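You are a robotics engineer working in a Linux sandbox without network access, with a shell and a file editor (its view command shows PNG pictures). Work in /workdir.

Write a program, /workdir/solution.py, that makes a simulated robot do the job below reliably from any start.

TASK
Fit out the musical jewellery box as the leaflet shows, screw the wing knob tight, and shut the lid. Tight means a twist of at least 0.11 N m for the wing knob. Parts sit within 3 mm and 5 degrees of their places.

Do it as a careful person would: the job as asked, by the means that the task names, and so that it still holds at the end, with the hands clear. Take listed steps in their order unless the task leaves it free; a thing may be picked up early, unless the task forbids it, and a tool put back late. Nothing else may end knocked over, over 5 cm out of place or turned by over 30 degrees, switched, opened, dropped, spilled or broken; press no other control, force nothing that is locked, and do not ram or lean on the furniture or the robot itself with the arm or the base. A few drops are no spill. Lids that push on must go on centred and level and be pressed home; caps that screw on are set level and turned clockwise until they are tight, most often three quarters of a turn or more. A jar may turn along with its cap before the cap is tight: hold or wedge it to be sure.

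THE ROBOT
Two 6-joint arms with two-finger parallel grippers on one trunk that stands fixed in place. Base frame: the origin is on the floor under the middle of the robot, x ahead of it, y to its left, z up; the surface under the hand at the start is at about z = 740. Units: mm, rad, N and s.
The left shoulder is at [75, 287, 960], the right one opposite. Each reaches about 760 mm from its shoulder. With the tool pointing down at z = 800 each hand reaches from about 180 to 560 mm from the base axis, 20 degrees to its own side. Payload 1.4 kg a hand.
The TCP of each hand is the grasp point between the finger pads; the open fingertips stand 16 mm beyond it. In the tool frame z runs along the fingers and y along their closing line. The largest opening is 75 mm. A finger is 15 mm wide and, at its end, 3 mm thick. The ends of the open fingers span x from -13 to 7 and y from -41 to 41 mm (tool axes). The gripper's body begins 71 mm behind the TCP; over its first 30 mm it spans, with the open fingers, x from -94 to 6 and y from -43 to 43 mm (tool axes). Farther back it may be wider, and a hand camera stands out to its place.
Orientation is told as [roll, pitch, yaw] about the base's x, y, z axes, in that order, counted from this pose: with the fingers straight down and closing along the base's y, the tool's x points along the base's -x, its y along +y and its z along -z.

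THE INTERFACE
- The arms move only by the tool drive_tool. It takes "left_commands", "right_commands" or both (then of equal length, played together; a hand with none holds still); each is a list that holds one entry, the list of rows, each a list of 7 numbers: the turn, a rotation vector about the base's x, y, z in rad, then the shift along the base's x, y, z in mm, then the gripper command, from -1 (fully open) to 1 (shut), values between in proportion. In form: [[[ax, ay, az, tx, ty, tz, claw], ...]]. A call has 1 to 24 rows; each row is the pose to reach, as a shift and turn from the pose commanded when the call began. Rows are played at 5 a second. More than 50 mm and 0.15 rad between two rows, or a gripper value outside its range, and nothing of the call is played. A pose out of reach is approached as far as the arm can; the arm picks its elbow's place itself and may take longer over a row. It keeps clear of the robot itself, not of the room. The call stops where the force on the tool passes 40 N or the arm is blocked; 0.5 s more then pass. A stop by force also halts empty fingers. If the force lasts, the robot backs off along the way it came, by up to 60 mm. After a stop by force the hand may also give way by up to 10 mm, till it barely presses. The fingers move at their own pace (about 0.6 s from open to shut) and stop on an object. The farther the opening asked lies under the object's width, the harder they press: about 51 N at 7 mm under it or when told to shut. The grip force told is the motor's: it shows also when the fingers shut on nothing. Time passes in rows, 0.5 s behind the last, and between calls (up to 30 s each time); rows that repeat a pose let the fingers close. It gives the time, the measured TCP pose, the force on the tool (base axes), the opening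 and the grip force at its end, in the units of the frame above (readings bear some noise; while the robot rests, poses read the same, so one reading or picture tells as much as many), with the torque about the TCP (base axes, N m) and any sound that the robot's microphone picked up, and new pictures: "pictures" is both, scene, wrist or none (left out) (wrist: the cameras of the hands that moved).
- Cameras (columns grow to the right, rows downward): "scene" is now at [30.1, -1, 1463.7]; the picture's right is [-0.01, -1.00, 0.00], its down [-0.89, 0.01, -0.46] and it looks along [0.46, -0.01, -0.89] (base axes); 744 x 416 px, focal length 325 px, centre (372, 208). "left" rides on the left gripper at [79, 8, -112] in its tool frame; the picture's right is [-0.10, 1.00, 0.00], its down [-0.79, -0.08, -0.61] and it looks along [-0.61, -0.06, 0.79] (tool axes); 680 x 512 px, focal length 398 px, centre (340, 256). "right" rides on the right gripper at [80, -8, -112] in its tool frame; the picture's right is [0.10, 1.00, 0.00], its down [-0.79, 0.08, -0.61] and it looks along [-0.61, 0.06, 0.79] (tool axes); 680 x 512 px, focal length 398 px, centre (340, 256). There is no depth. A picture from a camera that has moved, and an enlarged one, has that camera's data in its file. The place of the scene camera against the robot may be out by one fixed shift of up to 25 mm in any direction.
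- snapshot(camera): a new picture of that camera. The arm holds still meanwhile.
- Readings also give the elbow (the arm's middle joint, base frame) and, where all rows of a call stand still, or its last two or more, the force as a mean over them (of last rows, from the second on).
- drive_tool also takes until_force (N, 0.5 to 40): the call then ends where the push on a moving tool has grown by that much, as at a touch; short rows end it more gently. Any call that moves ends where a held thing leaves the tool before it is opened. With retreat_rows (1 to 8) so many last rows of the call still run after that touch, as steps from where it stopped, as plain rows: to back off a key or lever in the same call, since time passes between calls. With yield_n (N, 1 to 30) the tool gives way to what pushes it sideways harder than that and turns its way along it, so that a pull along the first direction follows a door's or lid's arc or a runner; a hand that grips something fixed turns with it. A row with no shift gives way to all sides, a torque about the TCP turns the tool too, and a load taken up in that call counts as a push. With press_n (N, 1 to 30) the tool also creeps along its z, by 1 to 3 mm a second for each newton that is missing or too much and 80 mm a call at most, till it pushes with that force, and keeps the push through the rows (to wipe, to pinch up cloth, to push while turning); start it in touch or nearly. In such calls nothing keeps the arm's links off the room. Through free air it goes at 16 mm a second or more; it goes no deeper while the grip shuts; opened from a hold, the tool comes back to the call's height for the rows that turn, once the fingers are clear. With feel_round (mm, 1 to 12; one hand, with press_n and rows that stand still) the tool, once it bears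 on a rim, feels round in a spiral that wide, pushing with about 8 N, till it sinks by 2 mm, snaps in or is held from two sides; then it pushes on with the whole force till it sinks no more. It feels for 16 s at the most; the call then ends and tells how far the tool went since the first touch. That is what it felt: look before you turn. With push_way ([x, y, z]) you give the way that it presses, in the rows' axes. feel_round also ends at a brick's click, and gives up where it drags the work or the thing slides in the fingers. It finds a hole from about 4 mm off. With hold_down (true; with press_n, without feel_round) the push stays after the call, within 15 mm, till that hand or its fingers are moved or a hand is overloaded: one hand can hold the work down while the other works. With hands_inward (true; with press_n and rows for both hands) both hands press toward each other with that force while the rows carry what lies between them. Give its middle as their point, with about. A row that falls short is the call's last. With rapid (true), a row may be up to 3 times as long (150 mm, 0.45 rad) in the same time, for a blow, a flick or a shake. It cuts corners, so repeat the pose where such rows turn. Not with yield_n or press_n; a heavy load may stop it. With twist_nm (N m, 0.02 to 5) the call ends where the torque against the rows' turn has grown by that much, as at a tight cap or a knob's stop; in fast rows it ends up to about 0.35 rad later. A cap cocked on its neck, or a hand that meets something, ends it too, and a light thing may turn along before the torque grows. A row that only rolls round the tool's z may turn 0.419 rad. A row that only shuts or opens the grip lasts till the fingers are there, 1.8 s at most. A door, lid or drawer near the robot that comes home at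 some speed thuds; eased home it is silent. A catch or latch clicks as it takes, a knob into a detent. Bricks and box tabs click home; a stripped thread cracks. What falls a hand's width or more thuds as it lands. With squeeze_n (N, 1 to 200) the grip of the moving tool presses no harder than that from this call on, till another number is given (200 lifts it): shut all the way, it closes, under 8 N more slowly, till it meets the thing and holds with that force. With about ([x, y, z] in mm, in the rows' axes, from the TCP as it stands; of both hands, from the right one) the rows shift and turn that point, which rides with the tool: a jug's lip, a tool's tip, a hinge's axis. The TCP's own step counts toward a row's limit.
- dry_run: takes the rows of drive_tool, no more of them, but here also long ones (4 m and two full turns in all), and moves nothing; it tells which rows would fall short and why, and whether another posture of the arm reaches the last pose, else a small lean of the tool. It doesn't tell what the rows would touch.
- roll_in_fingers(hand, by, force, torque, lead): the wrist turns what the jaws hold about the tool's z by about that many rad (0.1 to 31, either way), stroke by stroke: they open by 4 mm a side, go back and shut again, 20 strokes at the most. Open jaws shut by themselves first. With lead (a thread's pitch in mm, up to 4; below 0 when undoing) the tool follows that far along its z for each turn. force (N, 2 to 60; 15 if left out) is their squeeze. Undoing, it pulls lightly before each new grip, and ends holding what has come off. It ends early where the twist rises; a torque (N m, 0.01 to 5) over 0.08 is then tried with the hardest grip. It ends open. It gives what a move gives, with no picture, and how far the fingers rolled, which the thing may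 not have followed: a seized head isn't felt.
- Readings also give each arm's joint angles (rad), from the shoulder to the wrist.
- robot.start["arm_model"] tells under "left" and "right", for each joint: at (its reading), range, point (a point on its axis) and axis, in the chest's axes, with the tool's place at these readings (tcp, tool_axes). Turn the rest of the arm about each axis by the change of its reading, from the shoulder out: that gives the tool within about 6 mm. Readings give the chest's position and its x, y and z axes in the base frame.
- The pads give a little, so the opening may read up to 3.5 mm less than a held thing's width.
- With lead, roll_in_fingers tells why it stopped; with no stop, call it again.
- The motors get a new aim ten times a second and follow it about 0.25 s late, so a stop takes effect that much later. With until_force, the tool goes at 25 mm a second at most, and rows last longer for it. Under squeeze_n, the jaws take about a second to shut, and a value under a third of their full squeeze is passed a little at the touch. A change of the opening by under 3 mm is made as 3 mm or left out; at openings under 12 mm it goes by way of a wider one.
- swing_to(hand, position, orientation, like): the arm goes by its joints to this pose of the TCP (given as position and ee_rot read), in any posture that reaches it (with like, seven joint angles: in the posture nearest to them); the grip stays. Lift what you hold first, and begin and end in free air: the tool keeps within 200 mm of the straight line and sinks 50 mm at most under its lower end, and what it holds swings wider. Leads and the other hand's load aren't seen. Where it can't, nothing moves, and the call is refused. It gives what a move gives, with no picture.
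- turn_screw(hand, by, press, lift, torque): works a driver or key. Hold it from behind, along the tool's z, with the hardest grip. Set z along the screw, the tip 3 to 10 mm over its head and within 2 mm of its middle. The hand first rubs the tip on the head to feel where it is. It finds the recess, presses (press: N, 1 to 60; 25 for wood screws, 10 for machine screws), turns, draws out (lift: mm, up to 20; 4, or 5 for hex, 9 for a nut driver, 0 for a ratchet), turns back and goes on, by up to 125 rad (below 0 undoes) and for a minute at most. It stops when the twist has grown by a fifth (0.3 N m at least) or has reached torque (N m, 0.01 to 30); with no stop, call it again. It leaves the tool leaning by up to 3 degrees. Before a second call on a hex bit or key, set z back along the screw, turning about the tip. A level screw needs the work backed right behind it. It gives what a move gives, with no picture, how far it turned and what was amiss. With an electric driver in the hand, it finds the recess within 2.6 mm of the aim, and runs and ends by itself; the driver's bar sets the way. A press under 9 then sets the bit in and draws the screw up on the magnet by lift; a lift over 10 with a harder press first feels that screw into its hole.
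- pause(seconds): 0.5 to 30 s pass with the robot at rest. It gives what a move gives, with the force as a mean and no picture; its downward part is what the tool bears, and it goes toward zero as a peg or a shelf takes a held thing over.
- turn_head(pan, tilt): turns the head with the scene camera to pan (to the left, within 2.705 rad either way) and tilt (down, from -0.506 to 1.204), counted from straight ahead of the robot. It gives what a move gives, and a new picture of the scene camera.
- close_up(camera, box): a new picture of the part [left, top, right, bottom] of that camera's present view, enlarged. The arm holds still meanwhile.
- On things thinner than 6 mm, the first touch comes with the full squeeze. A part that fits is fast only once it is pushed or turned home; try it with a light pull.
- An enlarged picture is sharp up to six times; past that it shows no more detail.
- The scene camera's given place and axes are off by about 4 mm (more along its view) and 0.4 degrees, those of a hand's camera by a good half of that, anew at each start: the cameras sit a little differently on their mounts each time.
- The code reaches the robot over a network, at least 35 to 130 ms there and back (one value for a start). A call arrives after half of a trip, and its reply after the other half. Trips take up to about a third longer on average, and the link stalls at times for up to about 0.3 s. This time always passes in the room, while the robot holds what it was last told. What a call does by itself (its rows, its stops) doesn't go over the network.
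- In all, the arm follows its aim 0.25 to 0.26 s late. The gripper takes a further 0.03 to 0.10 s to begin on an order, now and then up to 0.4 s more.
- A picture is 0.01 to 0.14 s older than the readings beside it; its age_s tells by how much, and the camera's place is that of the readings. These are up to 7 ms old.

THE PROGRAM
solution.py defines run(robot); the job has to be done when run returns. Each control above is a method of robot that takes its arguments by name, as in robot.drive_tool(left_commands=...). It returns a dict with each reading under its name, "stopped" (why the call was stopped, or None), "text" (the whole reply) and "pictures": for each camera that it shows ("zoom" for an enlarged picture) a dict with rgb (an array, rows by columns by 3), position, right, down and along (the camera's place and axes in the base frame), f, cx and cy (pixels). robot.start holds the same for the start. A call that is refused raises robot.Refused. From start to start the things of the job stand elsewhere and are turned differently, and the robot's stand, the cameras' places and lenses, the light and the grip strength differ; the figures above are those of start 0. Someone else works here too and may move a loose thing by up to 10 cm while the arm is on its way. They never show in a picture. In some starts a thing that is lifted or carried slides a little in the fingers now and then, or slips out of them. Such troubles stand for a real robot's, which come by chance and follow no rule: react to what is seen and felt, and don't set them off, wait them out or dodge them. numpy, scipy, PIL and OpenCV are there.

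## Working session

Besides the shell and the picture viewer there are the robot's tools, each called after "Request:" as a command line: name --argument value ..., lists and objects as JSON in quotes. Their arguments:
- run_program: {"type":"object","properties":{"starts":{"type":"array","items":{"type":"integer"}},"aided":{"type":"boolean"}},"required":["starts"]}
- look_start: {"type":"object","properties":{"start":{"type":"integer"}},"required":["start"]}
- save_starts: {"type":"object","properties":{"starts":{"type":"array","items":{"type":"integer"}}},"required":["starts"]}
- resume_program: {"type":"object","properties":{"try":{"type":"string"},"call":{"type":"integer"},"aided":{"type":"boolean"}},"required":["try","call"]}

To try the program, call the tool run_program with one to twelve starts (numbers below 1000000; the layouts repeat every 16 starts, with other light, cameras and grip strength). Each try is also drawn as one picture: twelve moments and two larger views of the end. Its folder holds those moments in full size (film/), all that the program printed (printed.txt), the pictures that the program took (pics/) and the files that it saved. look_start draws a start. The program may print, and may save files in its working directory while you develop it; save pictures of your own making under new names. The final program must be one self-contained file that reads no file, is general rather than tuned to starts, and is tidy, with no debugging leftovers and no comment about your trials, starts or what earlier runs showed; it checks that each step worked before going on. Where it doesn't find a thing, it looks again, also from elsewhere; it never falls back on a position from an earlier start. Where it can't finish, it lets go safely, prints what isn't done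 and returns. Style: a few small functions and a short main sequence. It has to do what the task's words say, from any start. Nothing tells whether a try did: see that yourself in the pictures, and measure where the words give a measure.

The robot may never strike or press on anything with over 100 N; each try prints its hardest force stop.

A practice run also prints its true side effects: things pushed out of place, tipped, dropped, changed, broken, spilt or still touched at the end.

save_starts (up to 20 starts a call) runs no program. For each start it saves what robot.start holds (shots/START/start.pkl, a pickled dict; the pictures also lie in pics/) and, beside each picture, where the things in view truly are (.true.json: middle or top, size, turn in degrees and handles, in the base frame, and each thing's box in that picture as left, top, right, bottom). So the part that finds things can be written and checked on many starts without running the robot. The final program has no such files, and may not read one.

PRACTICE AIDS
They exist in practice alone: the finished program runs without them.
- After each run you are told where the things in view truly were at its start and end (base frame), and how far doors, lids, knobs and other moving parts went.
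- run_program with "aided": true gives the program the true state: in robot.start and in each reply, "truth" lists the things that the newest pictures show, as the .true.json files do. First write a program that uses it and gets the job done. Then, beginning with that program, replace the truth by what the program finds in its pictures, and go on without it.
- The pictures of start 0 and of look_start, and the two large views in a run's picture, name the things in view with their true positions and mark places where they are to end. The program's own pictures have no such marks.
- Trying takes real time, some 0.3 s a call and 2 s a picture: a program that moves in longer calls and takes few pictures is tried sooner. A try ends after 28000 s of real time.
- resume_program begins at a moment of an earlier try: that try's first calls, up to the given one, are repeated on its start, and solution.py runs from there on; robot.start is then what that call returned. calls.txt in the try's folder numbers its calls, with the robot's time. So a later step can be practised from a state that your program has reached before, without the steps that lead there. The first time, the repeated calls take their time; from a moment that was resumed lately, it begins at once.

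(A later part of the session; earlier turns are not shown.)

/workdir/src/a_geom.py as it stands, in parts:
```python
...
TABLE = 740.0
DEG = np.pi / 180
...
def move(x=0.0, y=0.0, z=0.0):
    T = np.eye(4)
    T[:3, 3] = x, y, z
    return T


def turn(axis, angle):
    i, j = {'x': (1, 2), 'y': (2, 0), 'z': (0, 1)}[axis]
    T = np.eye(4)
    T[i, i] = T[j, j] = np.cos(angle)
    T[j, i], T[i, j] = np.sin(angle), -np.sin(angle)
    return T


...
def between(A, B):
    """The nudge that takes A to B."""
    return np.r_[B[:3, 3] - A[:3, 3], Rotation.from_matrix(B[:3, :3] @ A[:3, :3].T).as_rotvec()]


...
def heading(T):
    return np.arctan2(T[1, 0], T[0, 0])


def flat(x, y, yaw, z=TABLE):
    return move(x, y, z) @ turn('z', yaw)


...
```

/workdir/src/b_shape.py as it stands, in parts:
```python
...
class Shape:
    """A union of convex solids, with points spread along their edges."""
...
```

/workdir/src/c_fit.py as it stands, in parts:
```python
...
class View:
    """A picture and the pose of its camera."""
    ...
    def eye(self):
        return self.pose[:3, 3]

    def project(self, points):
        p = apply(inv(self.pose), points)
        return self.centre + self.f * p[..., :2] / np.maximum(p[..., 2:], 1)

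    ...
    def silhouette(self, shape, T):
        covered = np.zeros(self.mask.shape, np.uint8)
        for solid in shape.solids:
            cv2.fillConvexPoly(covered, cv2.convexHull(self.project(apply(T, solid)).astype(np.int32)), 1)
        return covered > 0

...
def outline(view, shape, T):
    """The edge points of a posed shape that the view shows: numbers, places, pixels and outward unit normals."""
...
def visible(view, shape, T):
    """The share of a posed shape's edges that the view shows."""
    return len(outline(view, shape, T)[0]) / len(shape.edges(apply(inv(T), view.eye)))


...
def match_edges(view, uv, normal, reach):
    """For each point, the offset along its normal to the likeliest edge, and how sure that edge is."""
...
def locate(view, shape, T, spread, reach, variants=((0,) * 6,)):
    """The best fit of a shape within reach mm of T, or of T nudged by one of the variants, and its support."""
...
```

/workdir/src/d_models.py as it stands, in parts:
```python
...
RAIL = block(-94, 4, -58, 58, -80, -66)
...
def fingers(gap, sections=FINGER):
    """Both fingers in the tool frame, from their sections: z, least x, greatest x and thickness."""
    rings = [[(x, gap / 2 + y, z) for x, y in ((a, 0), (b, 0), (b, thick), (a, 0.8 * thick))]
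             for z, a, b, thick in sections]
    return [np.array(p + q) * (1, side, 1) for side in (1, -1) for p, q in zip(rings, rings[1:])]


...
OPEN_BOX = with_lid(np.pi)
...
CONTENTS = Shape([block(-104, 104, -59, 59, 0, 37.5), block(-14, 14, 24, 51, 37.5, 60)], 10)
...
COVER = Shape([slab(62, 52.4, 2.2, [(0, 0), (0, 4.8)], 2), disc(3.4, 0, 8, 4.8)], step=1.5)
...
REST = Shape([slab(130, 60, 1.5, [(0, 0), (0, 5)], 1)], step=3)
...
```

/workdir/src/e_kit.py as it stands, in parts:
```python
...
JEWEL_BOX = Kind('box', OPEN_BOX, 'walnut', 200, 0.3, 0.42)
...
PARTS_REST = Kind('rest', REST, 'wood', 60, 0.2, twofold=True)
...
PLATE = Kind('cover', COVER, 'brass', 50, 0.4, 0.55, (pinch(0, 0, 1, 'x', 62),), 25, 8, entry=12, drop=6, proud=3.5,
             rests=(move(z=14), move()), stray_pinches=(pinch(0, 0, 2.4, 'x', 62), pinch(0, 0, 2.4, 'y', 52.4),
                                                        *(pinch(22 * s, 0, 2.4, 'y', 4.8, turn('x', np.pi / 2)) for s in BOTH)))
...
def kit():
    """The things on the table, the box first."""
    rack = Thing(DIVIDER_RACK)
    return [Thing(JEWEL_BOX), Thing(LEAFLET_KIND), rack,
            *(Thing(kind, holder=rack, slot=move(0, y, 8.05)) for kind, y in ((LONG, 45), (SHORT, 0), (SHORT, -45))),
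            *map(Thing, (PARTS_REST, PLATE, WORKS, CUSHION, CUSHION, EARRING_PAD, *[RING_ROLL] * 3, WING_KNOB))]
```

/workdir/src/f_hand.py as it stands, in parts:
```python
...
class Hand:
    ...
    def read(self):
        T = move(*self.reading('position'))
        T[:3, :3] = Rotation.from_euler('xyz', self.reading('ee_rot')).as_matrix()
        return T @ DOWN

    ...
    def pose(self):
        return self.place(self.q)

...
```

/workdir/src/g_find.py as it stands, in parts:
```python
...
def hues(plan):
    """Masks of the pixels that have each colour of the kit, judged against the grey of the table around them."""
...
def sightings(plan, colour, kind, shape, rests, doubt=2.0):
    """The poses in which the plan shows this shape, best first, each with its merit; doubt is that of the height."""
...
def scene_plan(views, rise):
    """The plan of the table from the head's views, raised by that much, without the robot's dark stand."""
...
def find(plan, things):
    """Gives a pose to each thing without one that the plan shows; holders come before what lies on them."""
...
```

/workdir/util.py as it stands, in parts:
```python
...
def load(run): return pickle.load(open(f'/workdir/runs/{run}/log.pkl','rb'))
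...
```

View /workdir/runs/059_start172/film.png

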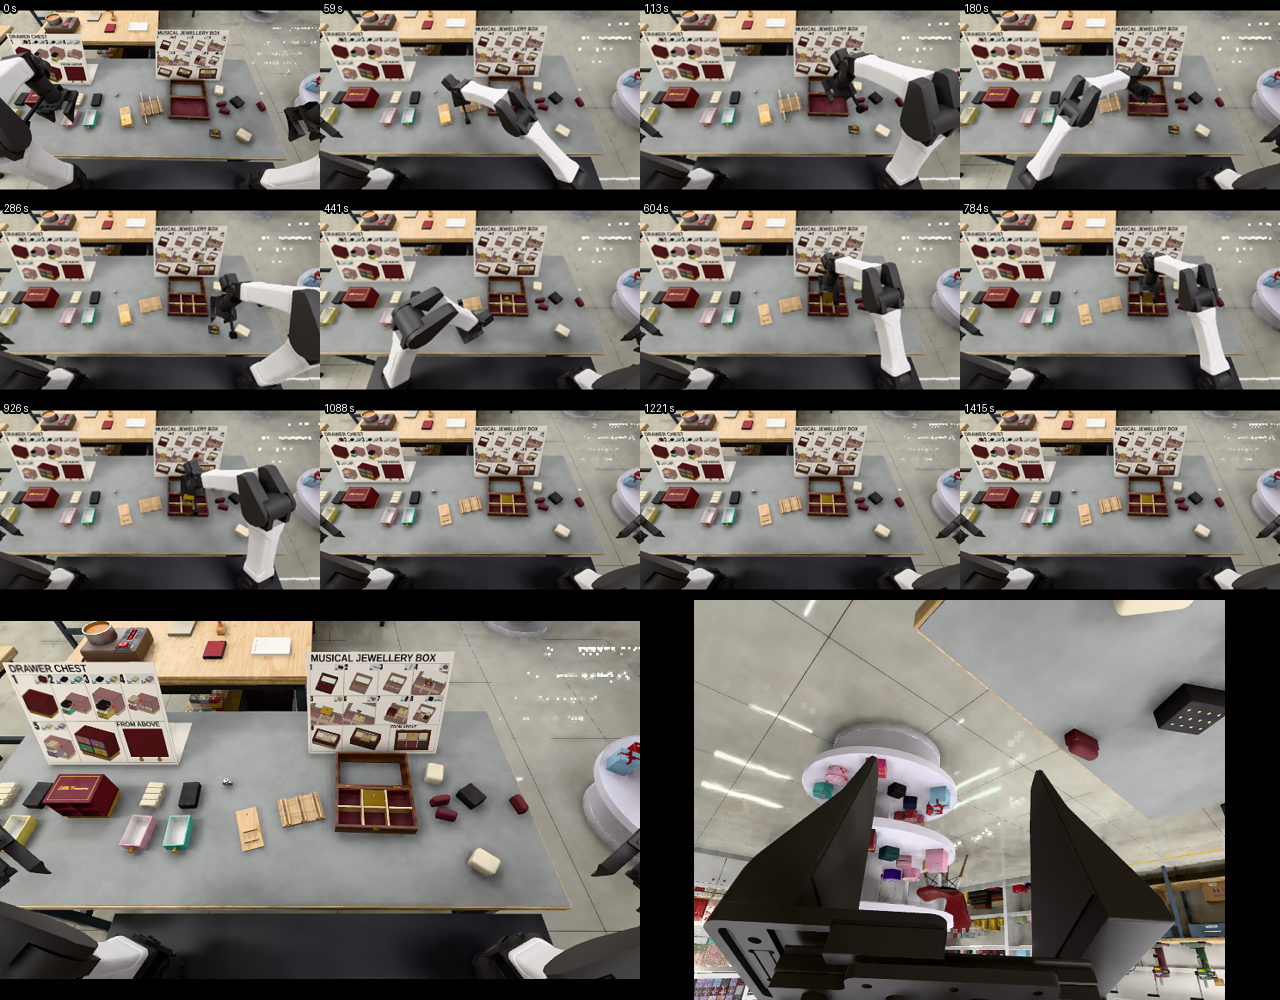

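View /workdir/runs/059_start180/film.png

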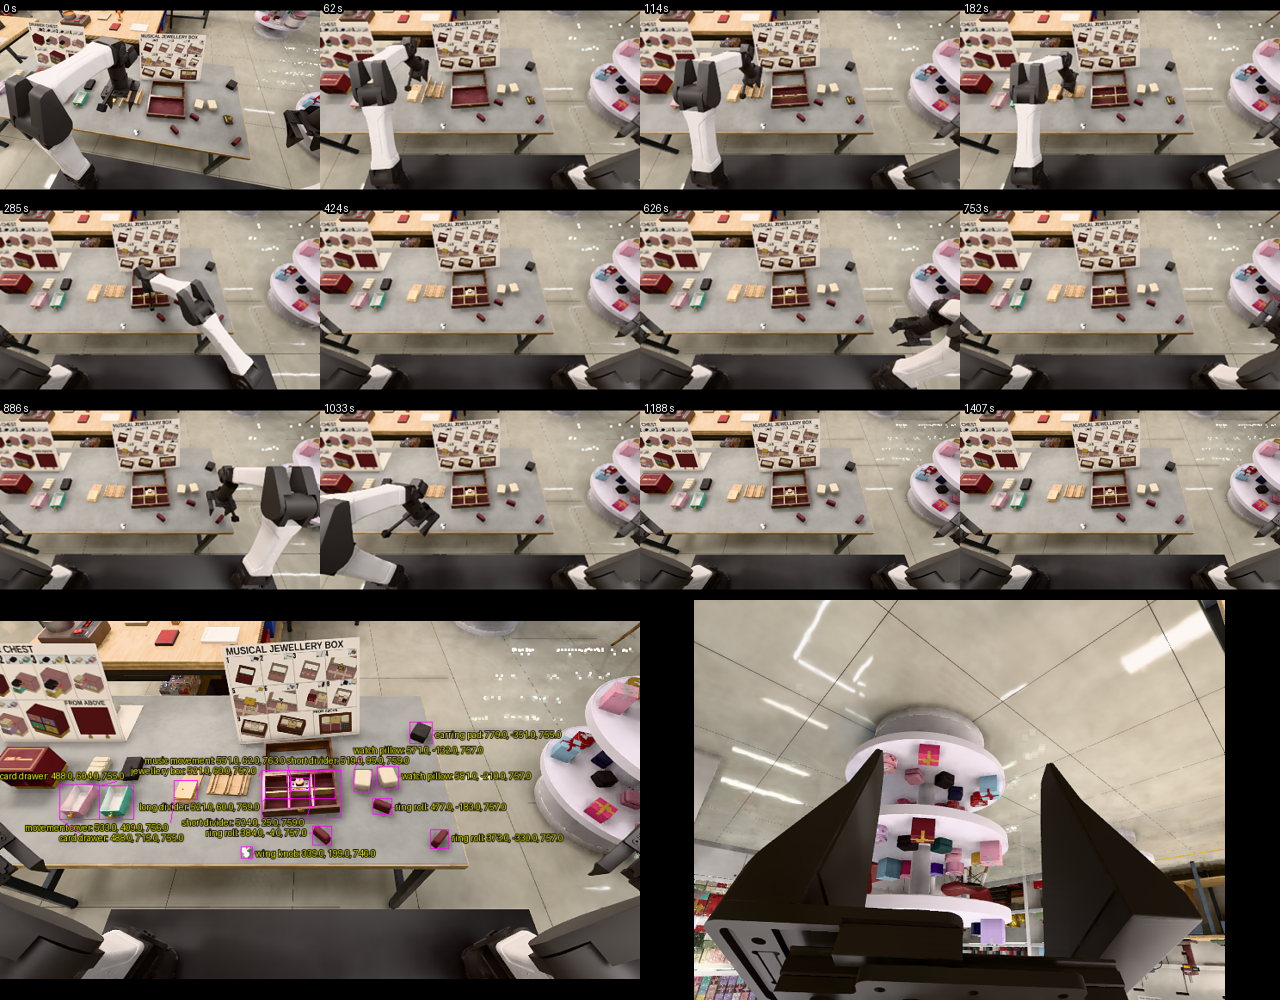

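```bash
cd /workdir; cat > dev/mon.py <<'E'
import sys,cv2,numpy as np,glob
run=sys.argv[1]; ims=[]
for n in sys.argv[2:]:
    f=glob.glob(f'/workdir/runs/{run}/pics/{n}_*.png')[0]; im=cv2.imread(f); im=cv2.resize(im,(560,int(560*im.shape[0]/im.shape[1])))
    o=np.zeros((422,560,3),np.uint8); o[:im.shape[0]]=im[:422]; cv2.putText(o,f.split('/')[-1],(5,20),0,0.6,(0,255,255),2); ims.append(o)
while len(ims)%3: ims.append(0*ims[0])
cv2.imwrite('/tmp/m.png',np.vstack([np.hstack(ims[i:i+3]) for i in range(0,len(ims),3)]))
E
python3 dev/mon.py 059_start171 1859 1863 1867 1869 1896 1900; cp /tmp/m.png /tmp/m1.png; python3 dev/mon.py 059_start172 839 843 869 873 928 932; cp /tmp/m.png /tmp/m2.png; cat runs/059_start171/pics/1900_right.json; ls runs/059_start171/pics | grep png | sort -n | tail -150 | grep -v zoom | tr '\n' ' '
```

```text
{"position": [577.5, -262.8, 831.0], "right": [-0.9908, 0.0895, -0.1013], "down": [-0.1037, -0.0231, 0.9944], "along": [0.0866, 0.9957, 0.0322], "f": 398.1, "cx": 340.0, "cy": 256.0, "age_s": 0.045}1485_right.png 1488_right.png 1491_right.png 1500_right.png 1502_right.png 1513_right.png 1545_right.png 1550_right.png 1552_right.png 1562_right.png 1565_right.png 1568_right.png 1579_right.png 1581_right.png 1594_right.png 1599_right.png 1603_right.png 1605_right.png 1615_right.png 1618_right.png 1621_right.png 1628_right.png 1643_right.png 1646_scene.png 1651_right.png 1653_right.png 1666_scene.png 1677_right.png 1681_scene.png 1694_left.png 1700_right.png 1703_scene.png 1708_right.png 1712_scene.png 1725_left.png 1731_right.png 1734_scene.png 1739_right.png 1743_scene.png 1756_left.png 1762_right.png 1765_scene.png 1770_right.png 1772_right.png 1776_scene.png 1789_left.png 1795_right.png 1798_scene.png 1803_right.png 1805_right.png 1809_scene.png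 1822_left.png 1828_right.png 1831_scene.png 1836_right.png 1840_scene.png 1853_left.png 1859_right.png 1862_scene.png 1867_right.png 1869_right.png 1873_scene.png 1886_left.png 1892_right.png 1895_scene.png 1900_right.png 1902_scene.png 1915_left.png 1921_right.png 
```

View /tmp/m1.png

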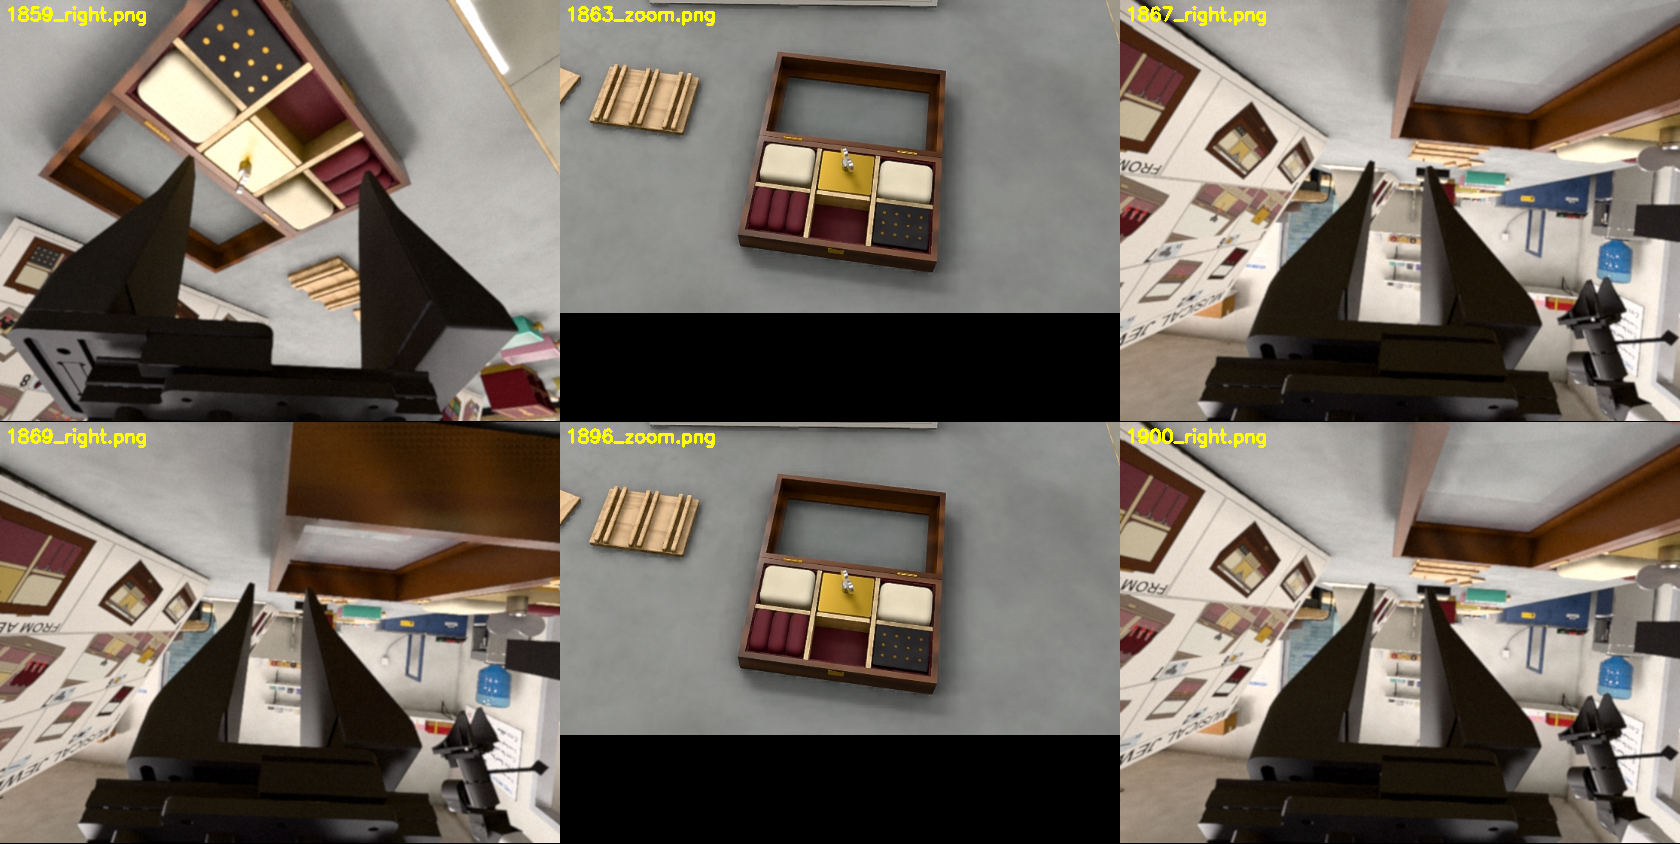

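View /tmp/m2.png

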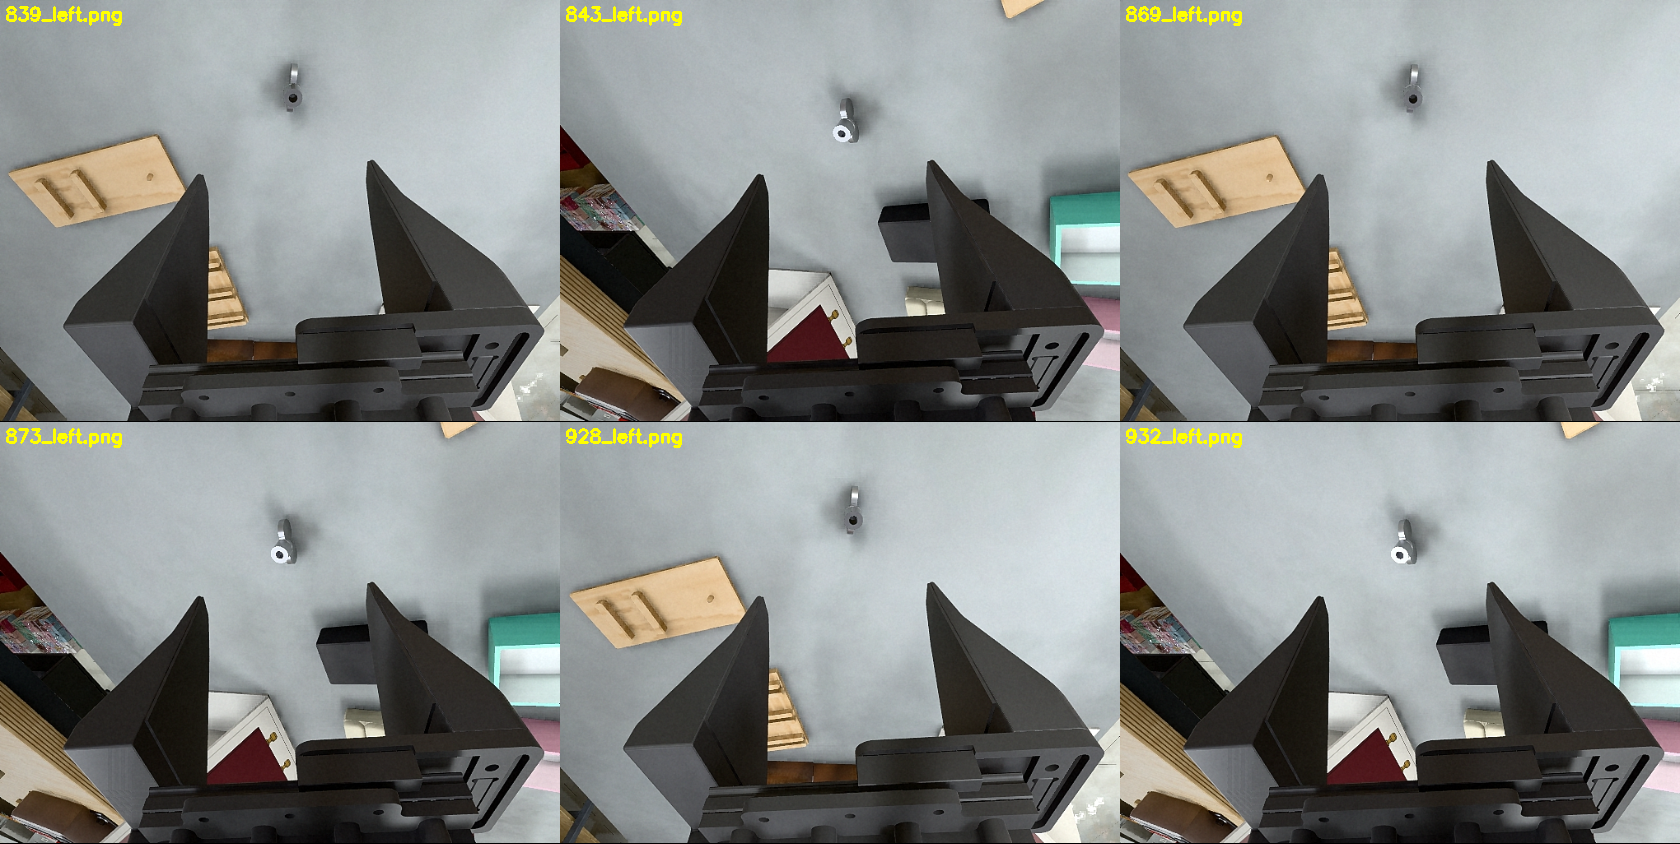

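```bash
cd /workdir; python3 dev/mon.py 059_start180 244 245 265 267 270 273 294 296 313; cp /tmp/m.png /tmp/m1.png; for n in 265 267 270 273 275 294 296 298 300 313 316 318 320; do cut -c1-45 runs/059_start180/pics/${n}_left.json; echo; done | tr '\n' ' '; python3 - <<'E'
import cv2,numpy as np
a=cv2.imread('/workdir/runs/059_start172/pics/839_left.png')[50:160,300:410]; b=cv2.imread('/workdir/runs/059_start172/pics/843_left.png')[95:205,295:405]
cv2.imwrite('/tmp/m2.png',cv2.resize(np.hstack([a,b]),None,fx=4,fy=4,interpolation=cv2.INTER_CUBIC))
E
```

```text
{"position": [125.5, 408.4, 935.3], "right":   {"position": [231.6, 279.5, 943.5], "right":   {"position": [248.3, 335.7, 934.7], "right":   {"position": [249.3, 233.5, 934.5], "right":   {"position": [246.3, 134.3, 937.5], "right":   {"position": [291.2, 434.0, 937.8], "right":   {"position": [286.8, 315.8, 936.1], "right":   {"position": [296.4, 194.6, 938.0], "right":   {"position": [312.2, 64.1, 937.9], "right": [  {"position": [365.8, 421.5, 900.5], "right":   {"position": [427.6, 315.8, 940.1], "right":   {"position": [369.6, 208.3, 897.3], "right":   {"position": [388.5, 89.8, 902.6], "right": [  
```

View /tmp/m1.png

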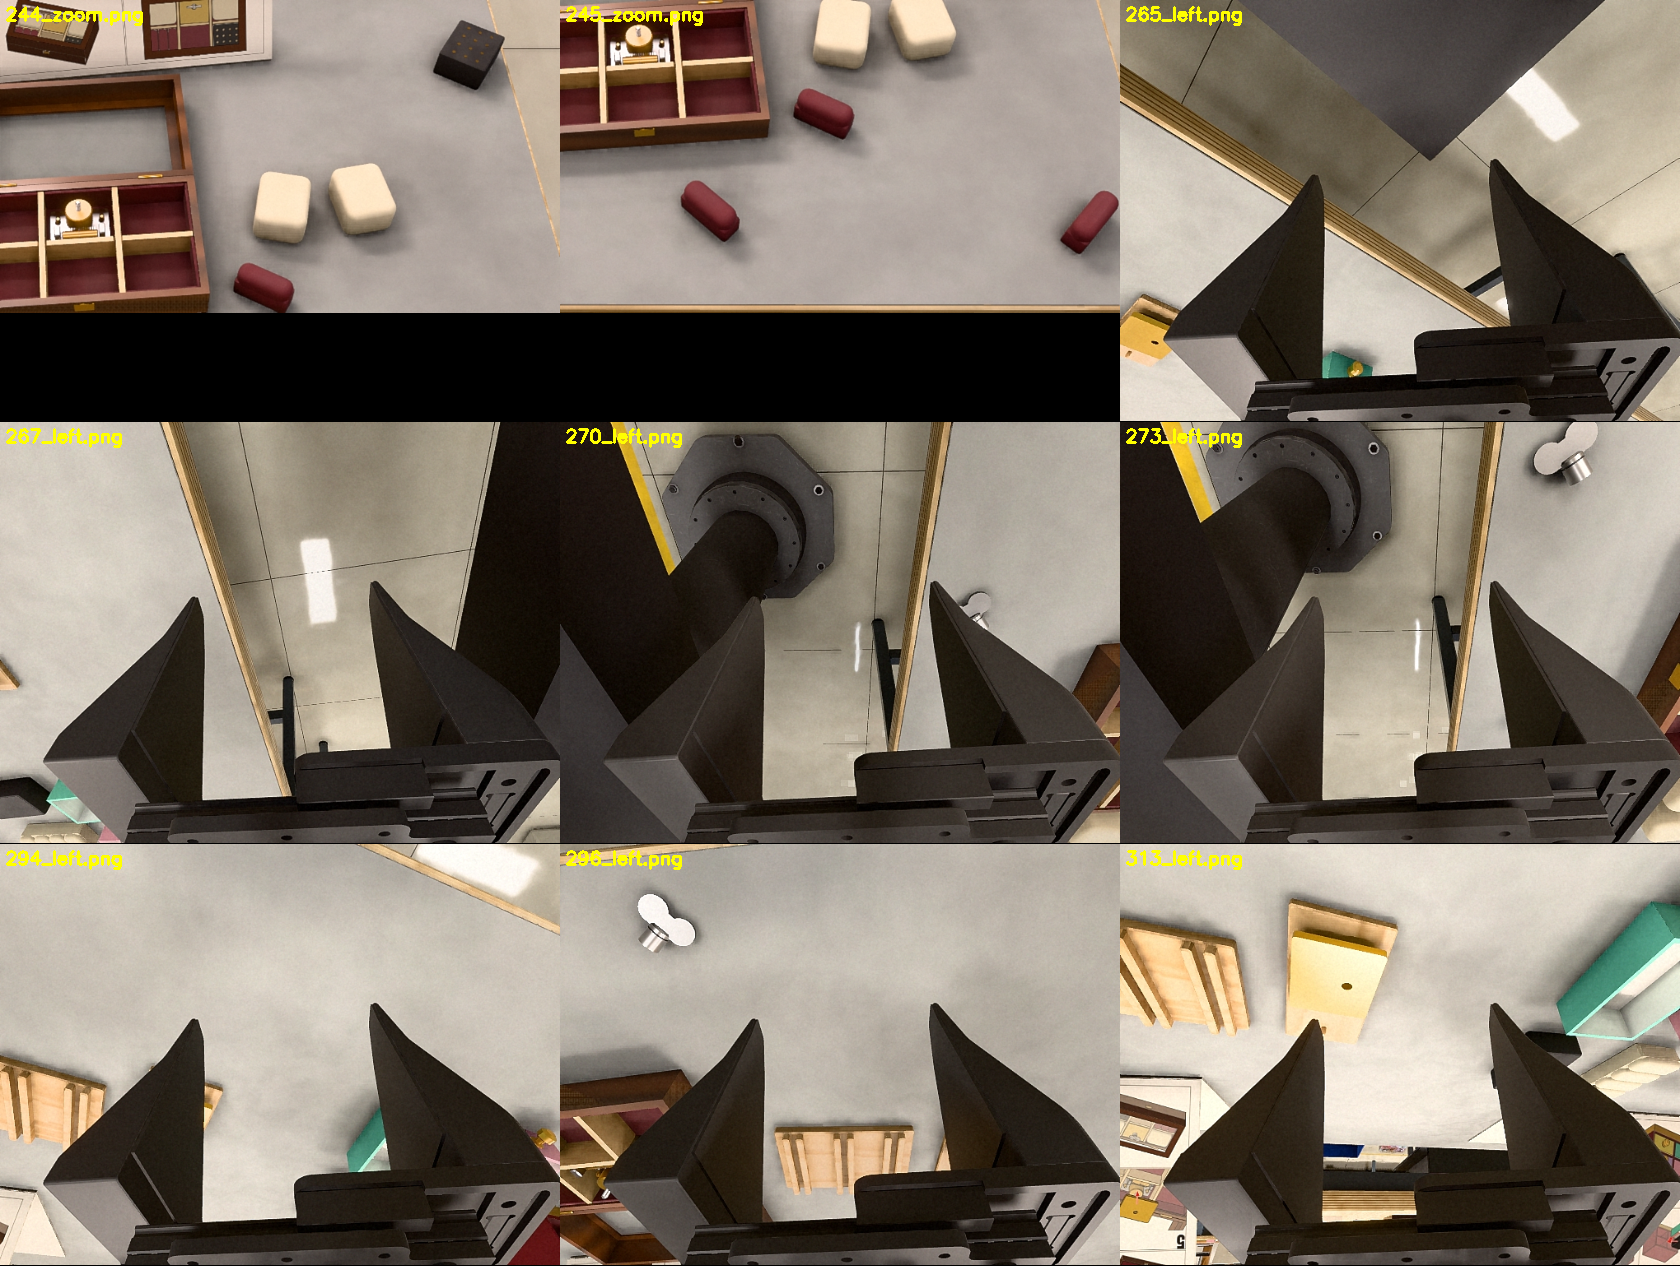

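View /tmp/m2.png

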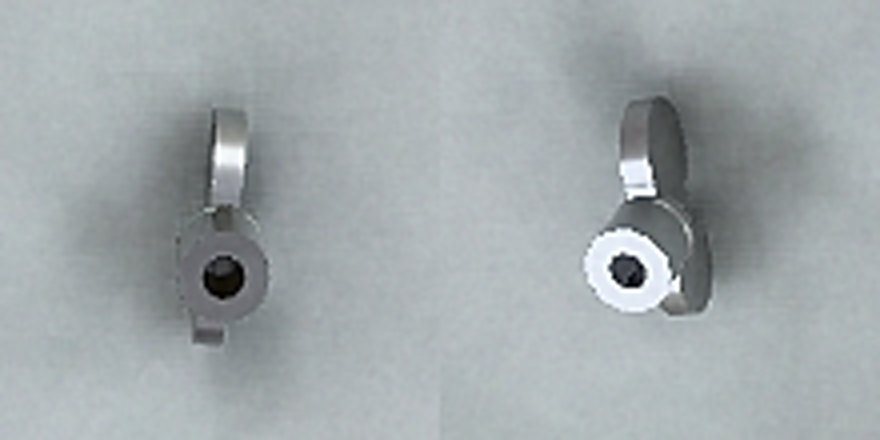

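```bash
cd /workdir; cat > dev/off.py <<'E'
import sys,json,glob,cv2,numpy as np
src=''.join(open(f).read() for f in sorted(glob.glob('/workdir/src/*.py')))
def note(*a): pass
tell=spy=note
exec(src)
np.set_printoptions(suppress=True,linewidth=200,precision=2)
def pic(run,n):
    f=glob.glob(f'/workdir/runs/{run}/pics/{n:03d}_*.png')[0]; d=json.load(open(f[:-3]+'json')); d['rgb']=cv2.imread(f)[...,::-1].copy(); return d
def zooms(run,after=0):
    ns=sorted(int(f.split('/')[-1].split('_')[0]) for f in glob.glob(f'/workdir/runs/{run}/pics/*_zoom.png')); ns=[n for n in ns if n>after]
    out=[ns[0]]
    for n in ns[1:]:
        if n==out[-1]+1: out.append(n)
        else: break
    return [View(pic(run,n)) for n in out]
def rise_of(views):
    plan=scene_plan(views,0); return TABLE-sightings(plan,hues(plan)['walnut'],JEWEL_BOX,OPEN_BOX,JEWEL_BOX.rests,20)[0][1][2,3]
def draw(view,shape,T,img):
    _,_,uv,nm=outline(view,shape,T)
    if len(uv):
        off,w=match_edges(view,uv,nm,2)
        for p,o,ww in zip(uv,off,w): cv2.circle(img,tuple(np.round(p*16).astype(int).tolist()),10,(0,255,0) if ww>0.2 and abs(o)<1 else (255,0,255),-1,cv2.LINE_AA,4)
    return img
E
cat > /tmp/a.py <<'E'
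exec(open('/workdir/dev/off.py').read())
run='059_start180'; v=zooms(run); r=rise_of(v); plan=scene_plan(v,r); th=kit(); find(plan,th)
for t in th: print(t.kind.name, None if t.pose is None else (t.pose[:3,3],round(heading(t.pose)/DEG)), [g[:3,3] for g in t.glimpses][:2] if t.pose is None else '')
c=hues(plan); print([(round(m,2),T[:3,3]) for m,T in sightings(plan,c['brass'],PLATE,COVER,PLATE.rests)])
print([(round(m,2),T[:3,3]) for m,T in sightings(plan,c['wood'],PARTS_REST,REST,PARTS_REST.rests)])
x,y=plan.project(np.array([533,409,756.])).astype(int); s=np.s_[y-130:y+100,max(0,x-110):x+110]
print(plan.rgb[y-10,x-10], plan.rgb[y-60,x], plan.rgb[y+60,x+50])
im=np.hstack([plan.rgb[s],np.dstack([c['brass'][s],c['wood'][s],c['cream'][s]]).astype(np.uint8)*255])
cv2.imwrite('/tmp/m.png',cv2.resize(im,None,fx=3,fy=3)[...,::-1])
E
python3 /tmp/a.py
```

```text
box (array([533.09,  59.57, 740.04]), -86) 
leaflet (array([770.84,  95.83, 739.95]), -83) 
rack (array([582.51, 285.5 , 739.02]), -4) 
long divider (array([585.92, 330.37, 747.07]), -4) 
short divider (array([582.51, 285.5 , 747.07]), -4) 
short divider (array([579.09, 240.63, 747.07]), -4) 
rest None []
cover None []
movement (array([ 515.45, -306.23,  739.07]), -170) 
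pillow (array([ 583.72, -133.47,  739.22]), 170) 
pillow (array([ 594.02, -211.57,  738.81]), 12) 
earring pad (array([ 792.72, -354.18,  738.01]), 148) 
ring roll (array([ 385.2 , -331.02,  739.06]), 46) 
ring roll (array([ 494.75, -110.49,  738.88]), 153) 
ring roll (array([396.84,  -5.32, 738.69]), 135) 
wing knob (array([358.96, 188.58, 750.35]), -142) 
[]
[(0.31, array([597.65, 249.68, 739.38]))]
[252 228 189] [253 221 179] [185 173 161]
```

View /tmp/m.png

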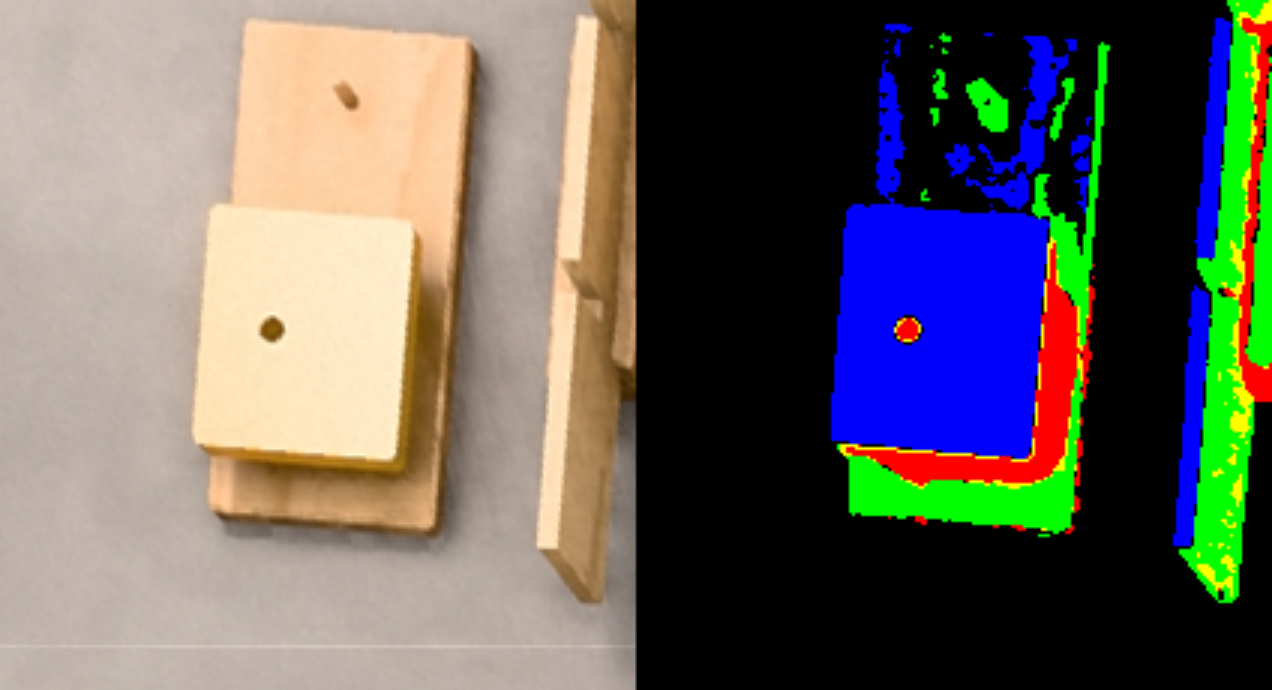

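```bash
cd /workdir; for r in 056_start146 057_start162; do grep -B7 -A4 "missed the short" runs/$r/notes.txt | cut -c1-160; echo; done; cat runs/059_start179/printed.txt; grep -n -i "stop" runs/059_start179/calls.txt | head; sed -n 1,5p runs/059_start179/calls.txt; ls runs/059_start179/film
```

```text
63 114s proud -0.88
63 114s CHECKPOINT 1 63
63 114s STEP fit the short divider
63 114s way short divider 2.90 [('right', 20, 5.1, 37.1, 0), ('right', 20, 5.1, 21.1, 0)]
70 132s sight rack 0.60 [0.7 0.3 2.3 0.3 0.4 -0.2]
72 135s sight short divider 0.60 [-0.9 0.7 -0.2 0.1 -0.2 -0.1]
79 143s seize 16.80 5.10
79 143s TROUBLE the fingers missed the short divider
93 155s survey []
97 175s learn left 0.69 [-0.9 -0.2 -1.2 0.3 -0.1 -0.0]
103 191s learn right 0.66 [-0.3 -0.1 -1.9 -0.4 -0.2 0.1]
103 191s way short divider 2.91 [('left', 20, 5.1, 37.1, 0), ('left', 20, 5.1, 21.1, 0)]

71 120s TRUTH long divider [ 0.  1. 19.] 0 {'tilt': 0, 'foot_top_z': [746.0, 772.0]}
71 120s CHECKPOINT 1 71
71 120s STEP fit the short divider
71 120s way short divider 2.87 [('right', 20, 5.1, 37.1, 0), ('right', 20, 5.1, 21.1, 0)]
78 139s sight rack 0.62 [2.8 0.5 0.9 0.4 0.4 -0.0]
80 141s sight short divider 0.66 [-1.0 1.0 0.1 0.1 -0.2 0.2]
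87 149s seize 16.70 5.10
87 149s TROUBLE the fingers missed the short divider
88 149s TRUTH lid [180.0] [([425.0, -41.0, 757.0], -88.0)]
102 161s survey []
106 181s learn left 0.66 [-1.6 -0.1 -0.9 0.3 0.3 0.1]
112 197s learn right 0.68 [-0.7 -0.3 -0.9 -0.5 -0.0 0.0]

the fingers missed the short divider
a move was cut short: stopped in row 1 (right hand): the force on the tool passed its limit at 40 N (the readings are from after the stop); the commanded pose is now the measured one
done
1 5.4 s drive_tool
2 7.0 s drive_tool
3 11.2 s drive_tool
4 12.6 s turn_head
5 12.8 s close_up
00_0s.png
01_62s.png
02_111s.png
03_193s.png
04_302s.png
05_458s.png
06_629s.png
07_817s.png
08_1005s.png
09_1237s.png
10_1525s.png
11_1690s.png
```

```bash
cd /workdir; python3 - <<'E'
import glob,pickle,numpy as np
rows=[]
for f in sorted(glob.glob('runs/05[0-8]_start*/notes.txt')):
    L=open(f).read().split('\n'); F=None
    for i,l in enumerate(L):
        if ' lid grip ' in l:
            s=[m.split() for m in L[max(0,i-3):i] if ' sight box ' in m][-2:]
            try: F=F or pickle.load(open(f[:-9]+'fits.pkl','rb'))
            except Exception as e: continue
            out=[]
            for p in s:
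                x=[x for x in F if x['n']==int(p[0])]
                if x: out.append((round(x[0]['pose'][2,2],2),int(x[0]['pose'][2,3]),p[4],' '.join(p[5:8])))
            if out: rows.append((out[0][0],f[5:-10],out,l.split()[4]))
for r in sorted(rows,reverse=True): print(*r[1:])
E
for s in 170 173 174 175 176 177 178 179 181; do python3 - <<E
import glob,json
fs=sorted(glob.glob('/workdir/runs/059_start$s/pics/*.json'),key=lambda f:int(f.split('/')[-1].split('_')[0]))[-22:]
print($s,[(f.split('/')[-1][:-5],round(d['along'][2],2)) for f in fs for d in [json.load(open(f))] if 'zoom' not in f and 'scene' not in f][-6:])
E
done
```

```text
050_start133 [(np.float64(0.03), 829, '0.59', '[-0.1 -5.3 -0.9'), (np.float64(0.03), 802, '0.58', '[-1.7 -2.9 0.0')] 6.80
056_start159 [(np.float64(-0.28), 871, '0.68', '[-6.7 0.7 -1.8'), (np.float64(-0.28), 843, '0.65', '[-0.5 1.4 -0.5')] 6.80
056_start152 [(np.float64(-0.29), 873, '0.66', '[1.1 1.9 -3.0'), (np.float64(-0.28), 846, '0.63', '[-0.1 -0.4 -0.1')] 6.80
056_start158 [(np.float64(-0.38), 887, '0.62', '[-2.1 0.8 -3.9'), (np.float64(-0.38), 860, '0.59', '[1.1 1.4 0.1')] 6.60
056_start156 [(np.float64(-0.38), 883, '0.71', '[-12.6 -8.5 -0.9'), (np.float64(-0.41), 847, '0.64', '[1.6 0.4 0.5')] 6.70
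056_start151 [(np.float64(-0.38), 889, '0.71', '[-14.2 -3.6 3.2'), (np.float64(-0.4), 851, '0.69', '[3.6 -3.2 -1.5')] 6.80
056_start150 [(np.float64(-0.38), 882, '0.77', '[1.3 -3.2 -1.6'), (np.float64(-0.38), 855, '0.72', '[-1.9 0.8 -0.1')] 6.90
056_start144 [(np.float64(-0.38), 885, '0.69', '[-12.7 -1.0 -0.4'), (np.float64(-0.4), 849, '0.68', '[-0.0 2.4 0.8')] 6.80
050_start128 [(np.float64(-0.38), 887, '0.77', '[-17.7 -3.4 4.5'), (np.float64(-0.41), 850, '0.68', '[4.5 1.2 -1.8')] 6.60
056_start146 [(np.float64(-0.39), 887, '0.63', '[-1.4 4.7 -2.6'), (np.float64(-0.38), 860, '0.65', '[-0.6 2.9 -0.1')] 6.70
056_start145 [(np.float64(-0.39), 882, '0.60', '[-11.0 4.8 -2.1'), (np.float64(-0.39), 851, '0.62', '[0.3 1.3 -0.1')] 6.70
050_start129 [(np.float64(-0.39), 889, '0.68', '[-12.0 -2.8 -2.0'), (np.float64(-0.4), 856, '0.63', '[1.0 1.0 -0.1')] 6.80
056_start144 [(np.float64(-0.48), 896, '0.63', '[-11.8 -1.2 0.2'), (np.float64(-0.48), 870, '0.68', '[-1.3 1.3 -0.4')] 6.80
050_start128 [(np.float64(-0.48), 900, '0.68', '[-15.0 -4.0 -1.2'), (np.float64(-0.5), 865, '0.65', '[1.7 1.8 0.2')] 6.60
050_start138 [(np.float64(-0.56), 907, '0.53', '[-6.1 -0.9 -1.3'), (np.float64(-0.57), 880, '0.56', '[-2.1 1.7 0.1')] 6.80
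056_start159 [(np.float64(-0.57), 909, '0.66', '[-10.0 0.2 -1.1'), (np.float64(-0.59), 872, '0.63', '[2.0 2.6 -0.0')] 6.80
056_start154 [(np.float64(-0.57), 910, '0.60', '[-9.4 -1.1 -0.8'), (np.float64(-0.57), 879, '0.61', '[-1.8 1.4 0.8')] 6.80
056_start147 [(np.float64(-0.65), 922, '0.71', '[-5.6 -2.1 -1.6'), (np.float64(-0.66), 889, '0.64', '[1.7 0.4 -0.3')] 6.80
050_start131 [(np.float64(-0.85), 951, '0.62', '[-0.4 -5.8 -2.2'), (np.float64(-0.85), 925, '0.61', '[-0.2 -0.1 0.9')] 6.80
170 [('959_right', -0.79), ('964_right', -0.8), ('971_right', -0.57), ('973_right', -0.57), ('987_left', -0.9), ('1006_left', -0.74)]
173 [('1217_right', -0.94), ('1232_right', -0.95), ('1239_right', -0.84), ('1241_right', -0.84), ('1254_left', 0.28), ('1273_left', 0.12)]
174 [('1291_right', -0.66), ('1296_right', -0.68), ('1304_right', -0.37), ('1306_right', -0.39), ('1318_left', -0.06), ('1352_left', 0.06)]
175 [('1310_right', -0.37), ('1312_right', -0.37), ('1335_right', -0.55), ('1337_right', -0.55), ('1349_left', 0.18), ('1381_left', -0.14)]
176 [('1079_right', -0.81), ('1084_right', -0.83), ('1092_right', -0.4), ('1094_right', -0.41), ('1112_left', -0.08), ('1133_left', -0.16)]
177 [('868_right', -0.84), ('882_right', -0.85), ('889_right', -0.62), ('891_right', -0.63), ('902_left', 0.12), ('922_left', -0.04)]
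178 [('892_right', -0.89), ('897_right', -0.9), ('904_right', 0.05), ('906_right', 0.06), ('920_left', -0.3), ('950_left', -0.3)]
179 [('1038_right', -0.7), ('1052_right', -0.72), ('1059_right', -0.68), ('1061_right', -0.67), ('1072_left', 0.27), ('1092_left', 0.08)]
181 [('997_right', -0.83), ('1011_right', -0.85), ('1019_left', 0.02), ('1021_left', 0.02), ('1037_right', -0.99), ('1068_right', -0.84)]
```

```bash
cd /workdir; cat > /tmp/a.py <<'E'
exec(open('/workdir/dev/off.py').read())
ims=[]
box=flat(401,-48,-98*DEG)@turn('z',0)
for n in (1900,1867,1869):
    v=View(pic('059_start171',n)); mount=move(80,-8,-112); mount[:3,:3]=Rotation.from_matrix(np.c_[[0.10, 1.00, 0.00],[-0.79, 0.08, -0.61],[-0.61, 0.06, 0.79]]).as_matrix()
    P=v.pose; v.pose=mount; v.mask=~ndimage.maximum_filter(v.silhouette(Shape(fingers(25.5)+[RAIL],50),np.eye(4)),9); v.pose=P
    v.blockers=[(CONTENTS,box,0)]
    T,s=locate(v,OPEN_BOX,box,(20,20,20,.06,.06,.06),40,[(0,0,z,0,0,0) for z in(-12,0,12)]); print(n,s,between(box,T)*[1,1,1,57,57,57],visible(v,OPEN_BOX,T),len(outline(v,OPEN_BOX,T)[0]))
    ims.append(draw(v,OPEN_BOX,T,v.rgb.copy())[:300,250:])
cv2.imwrite('/tmp/m.png',np.hstack(ims)[...,::-1])
E
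python3 /tmp/a.py
```

```text
1900 0.4021590668175738 [-0.13 -5.17 -5.07 -0.79 -1.56 -0.31] 0.4398671096345515 662
1867 0.40515243241228344 [ 0.61 -6.6  -5.3  -0.78 -1.64 -0.54] 0.4370026525198939 659
1869 0.38979371227342846 [ -1.06 -17.35  -3.23  -1.7   -1.    -0.66] 0.4945612762871646 682
```

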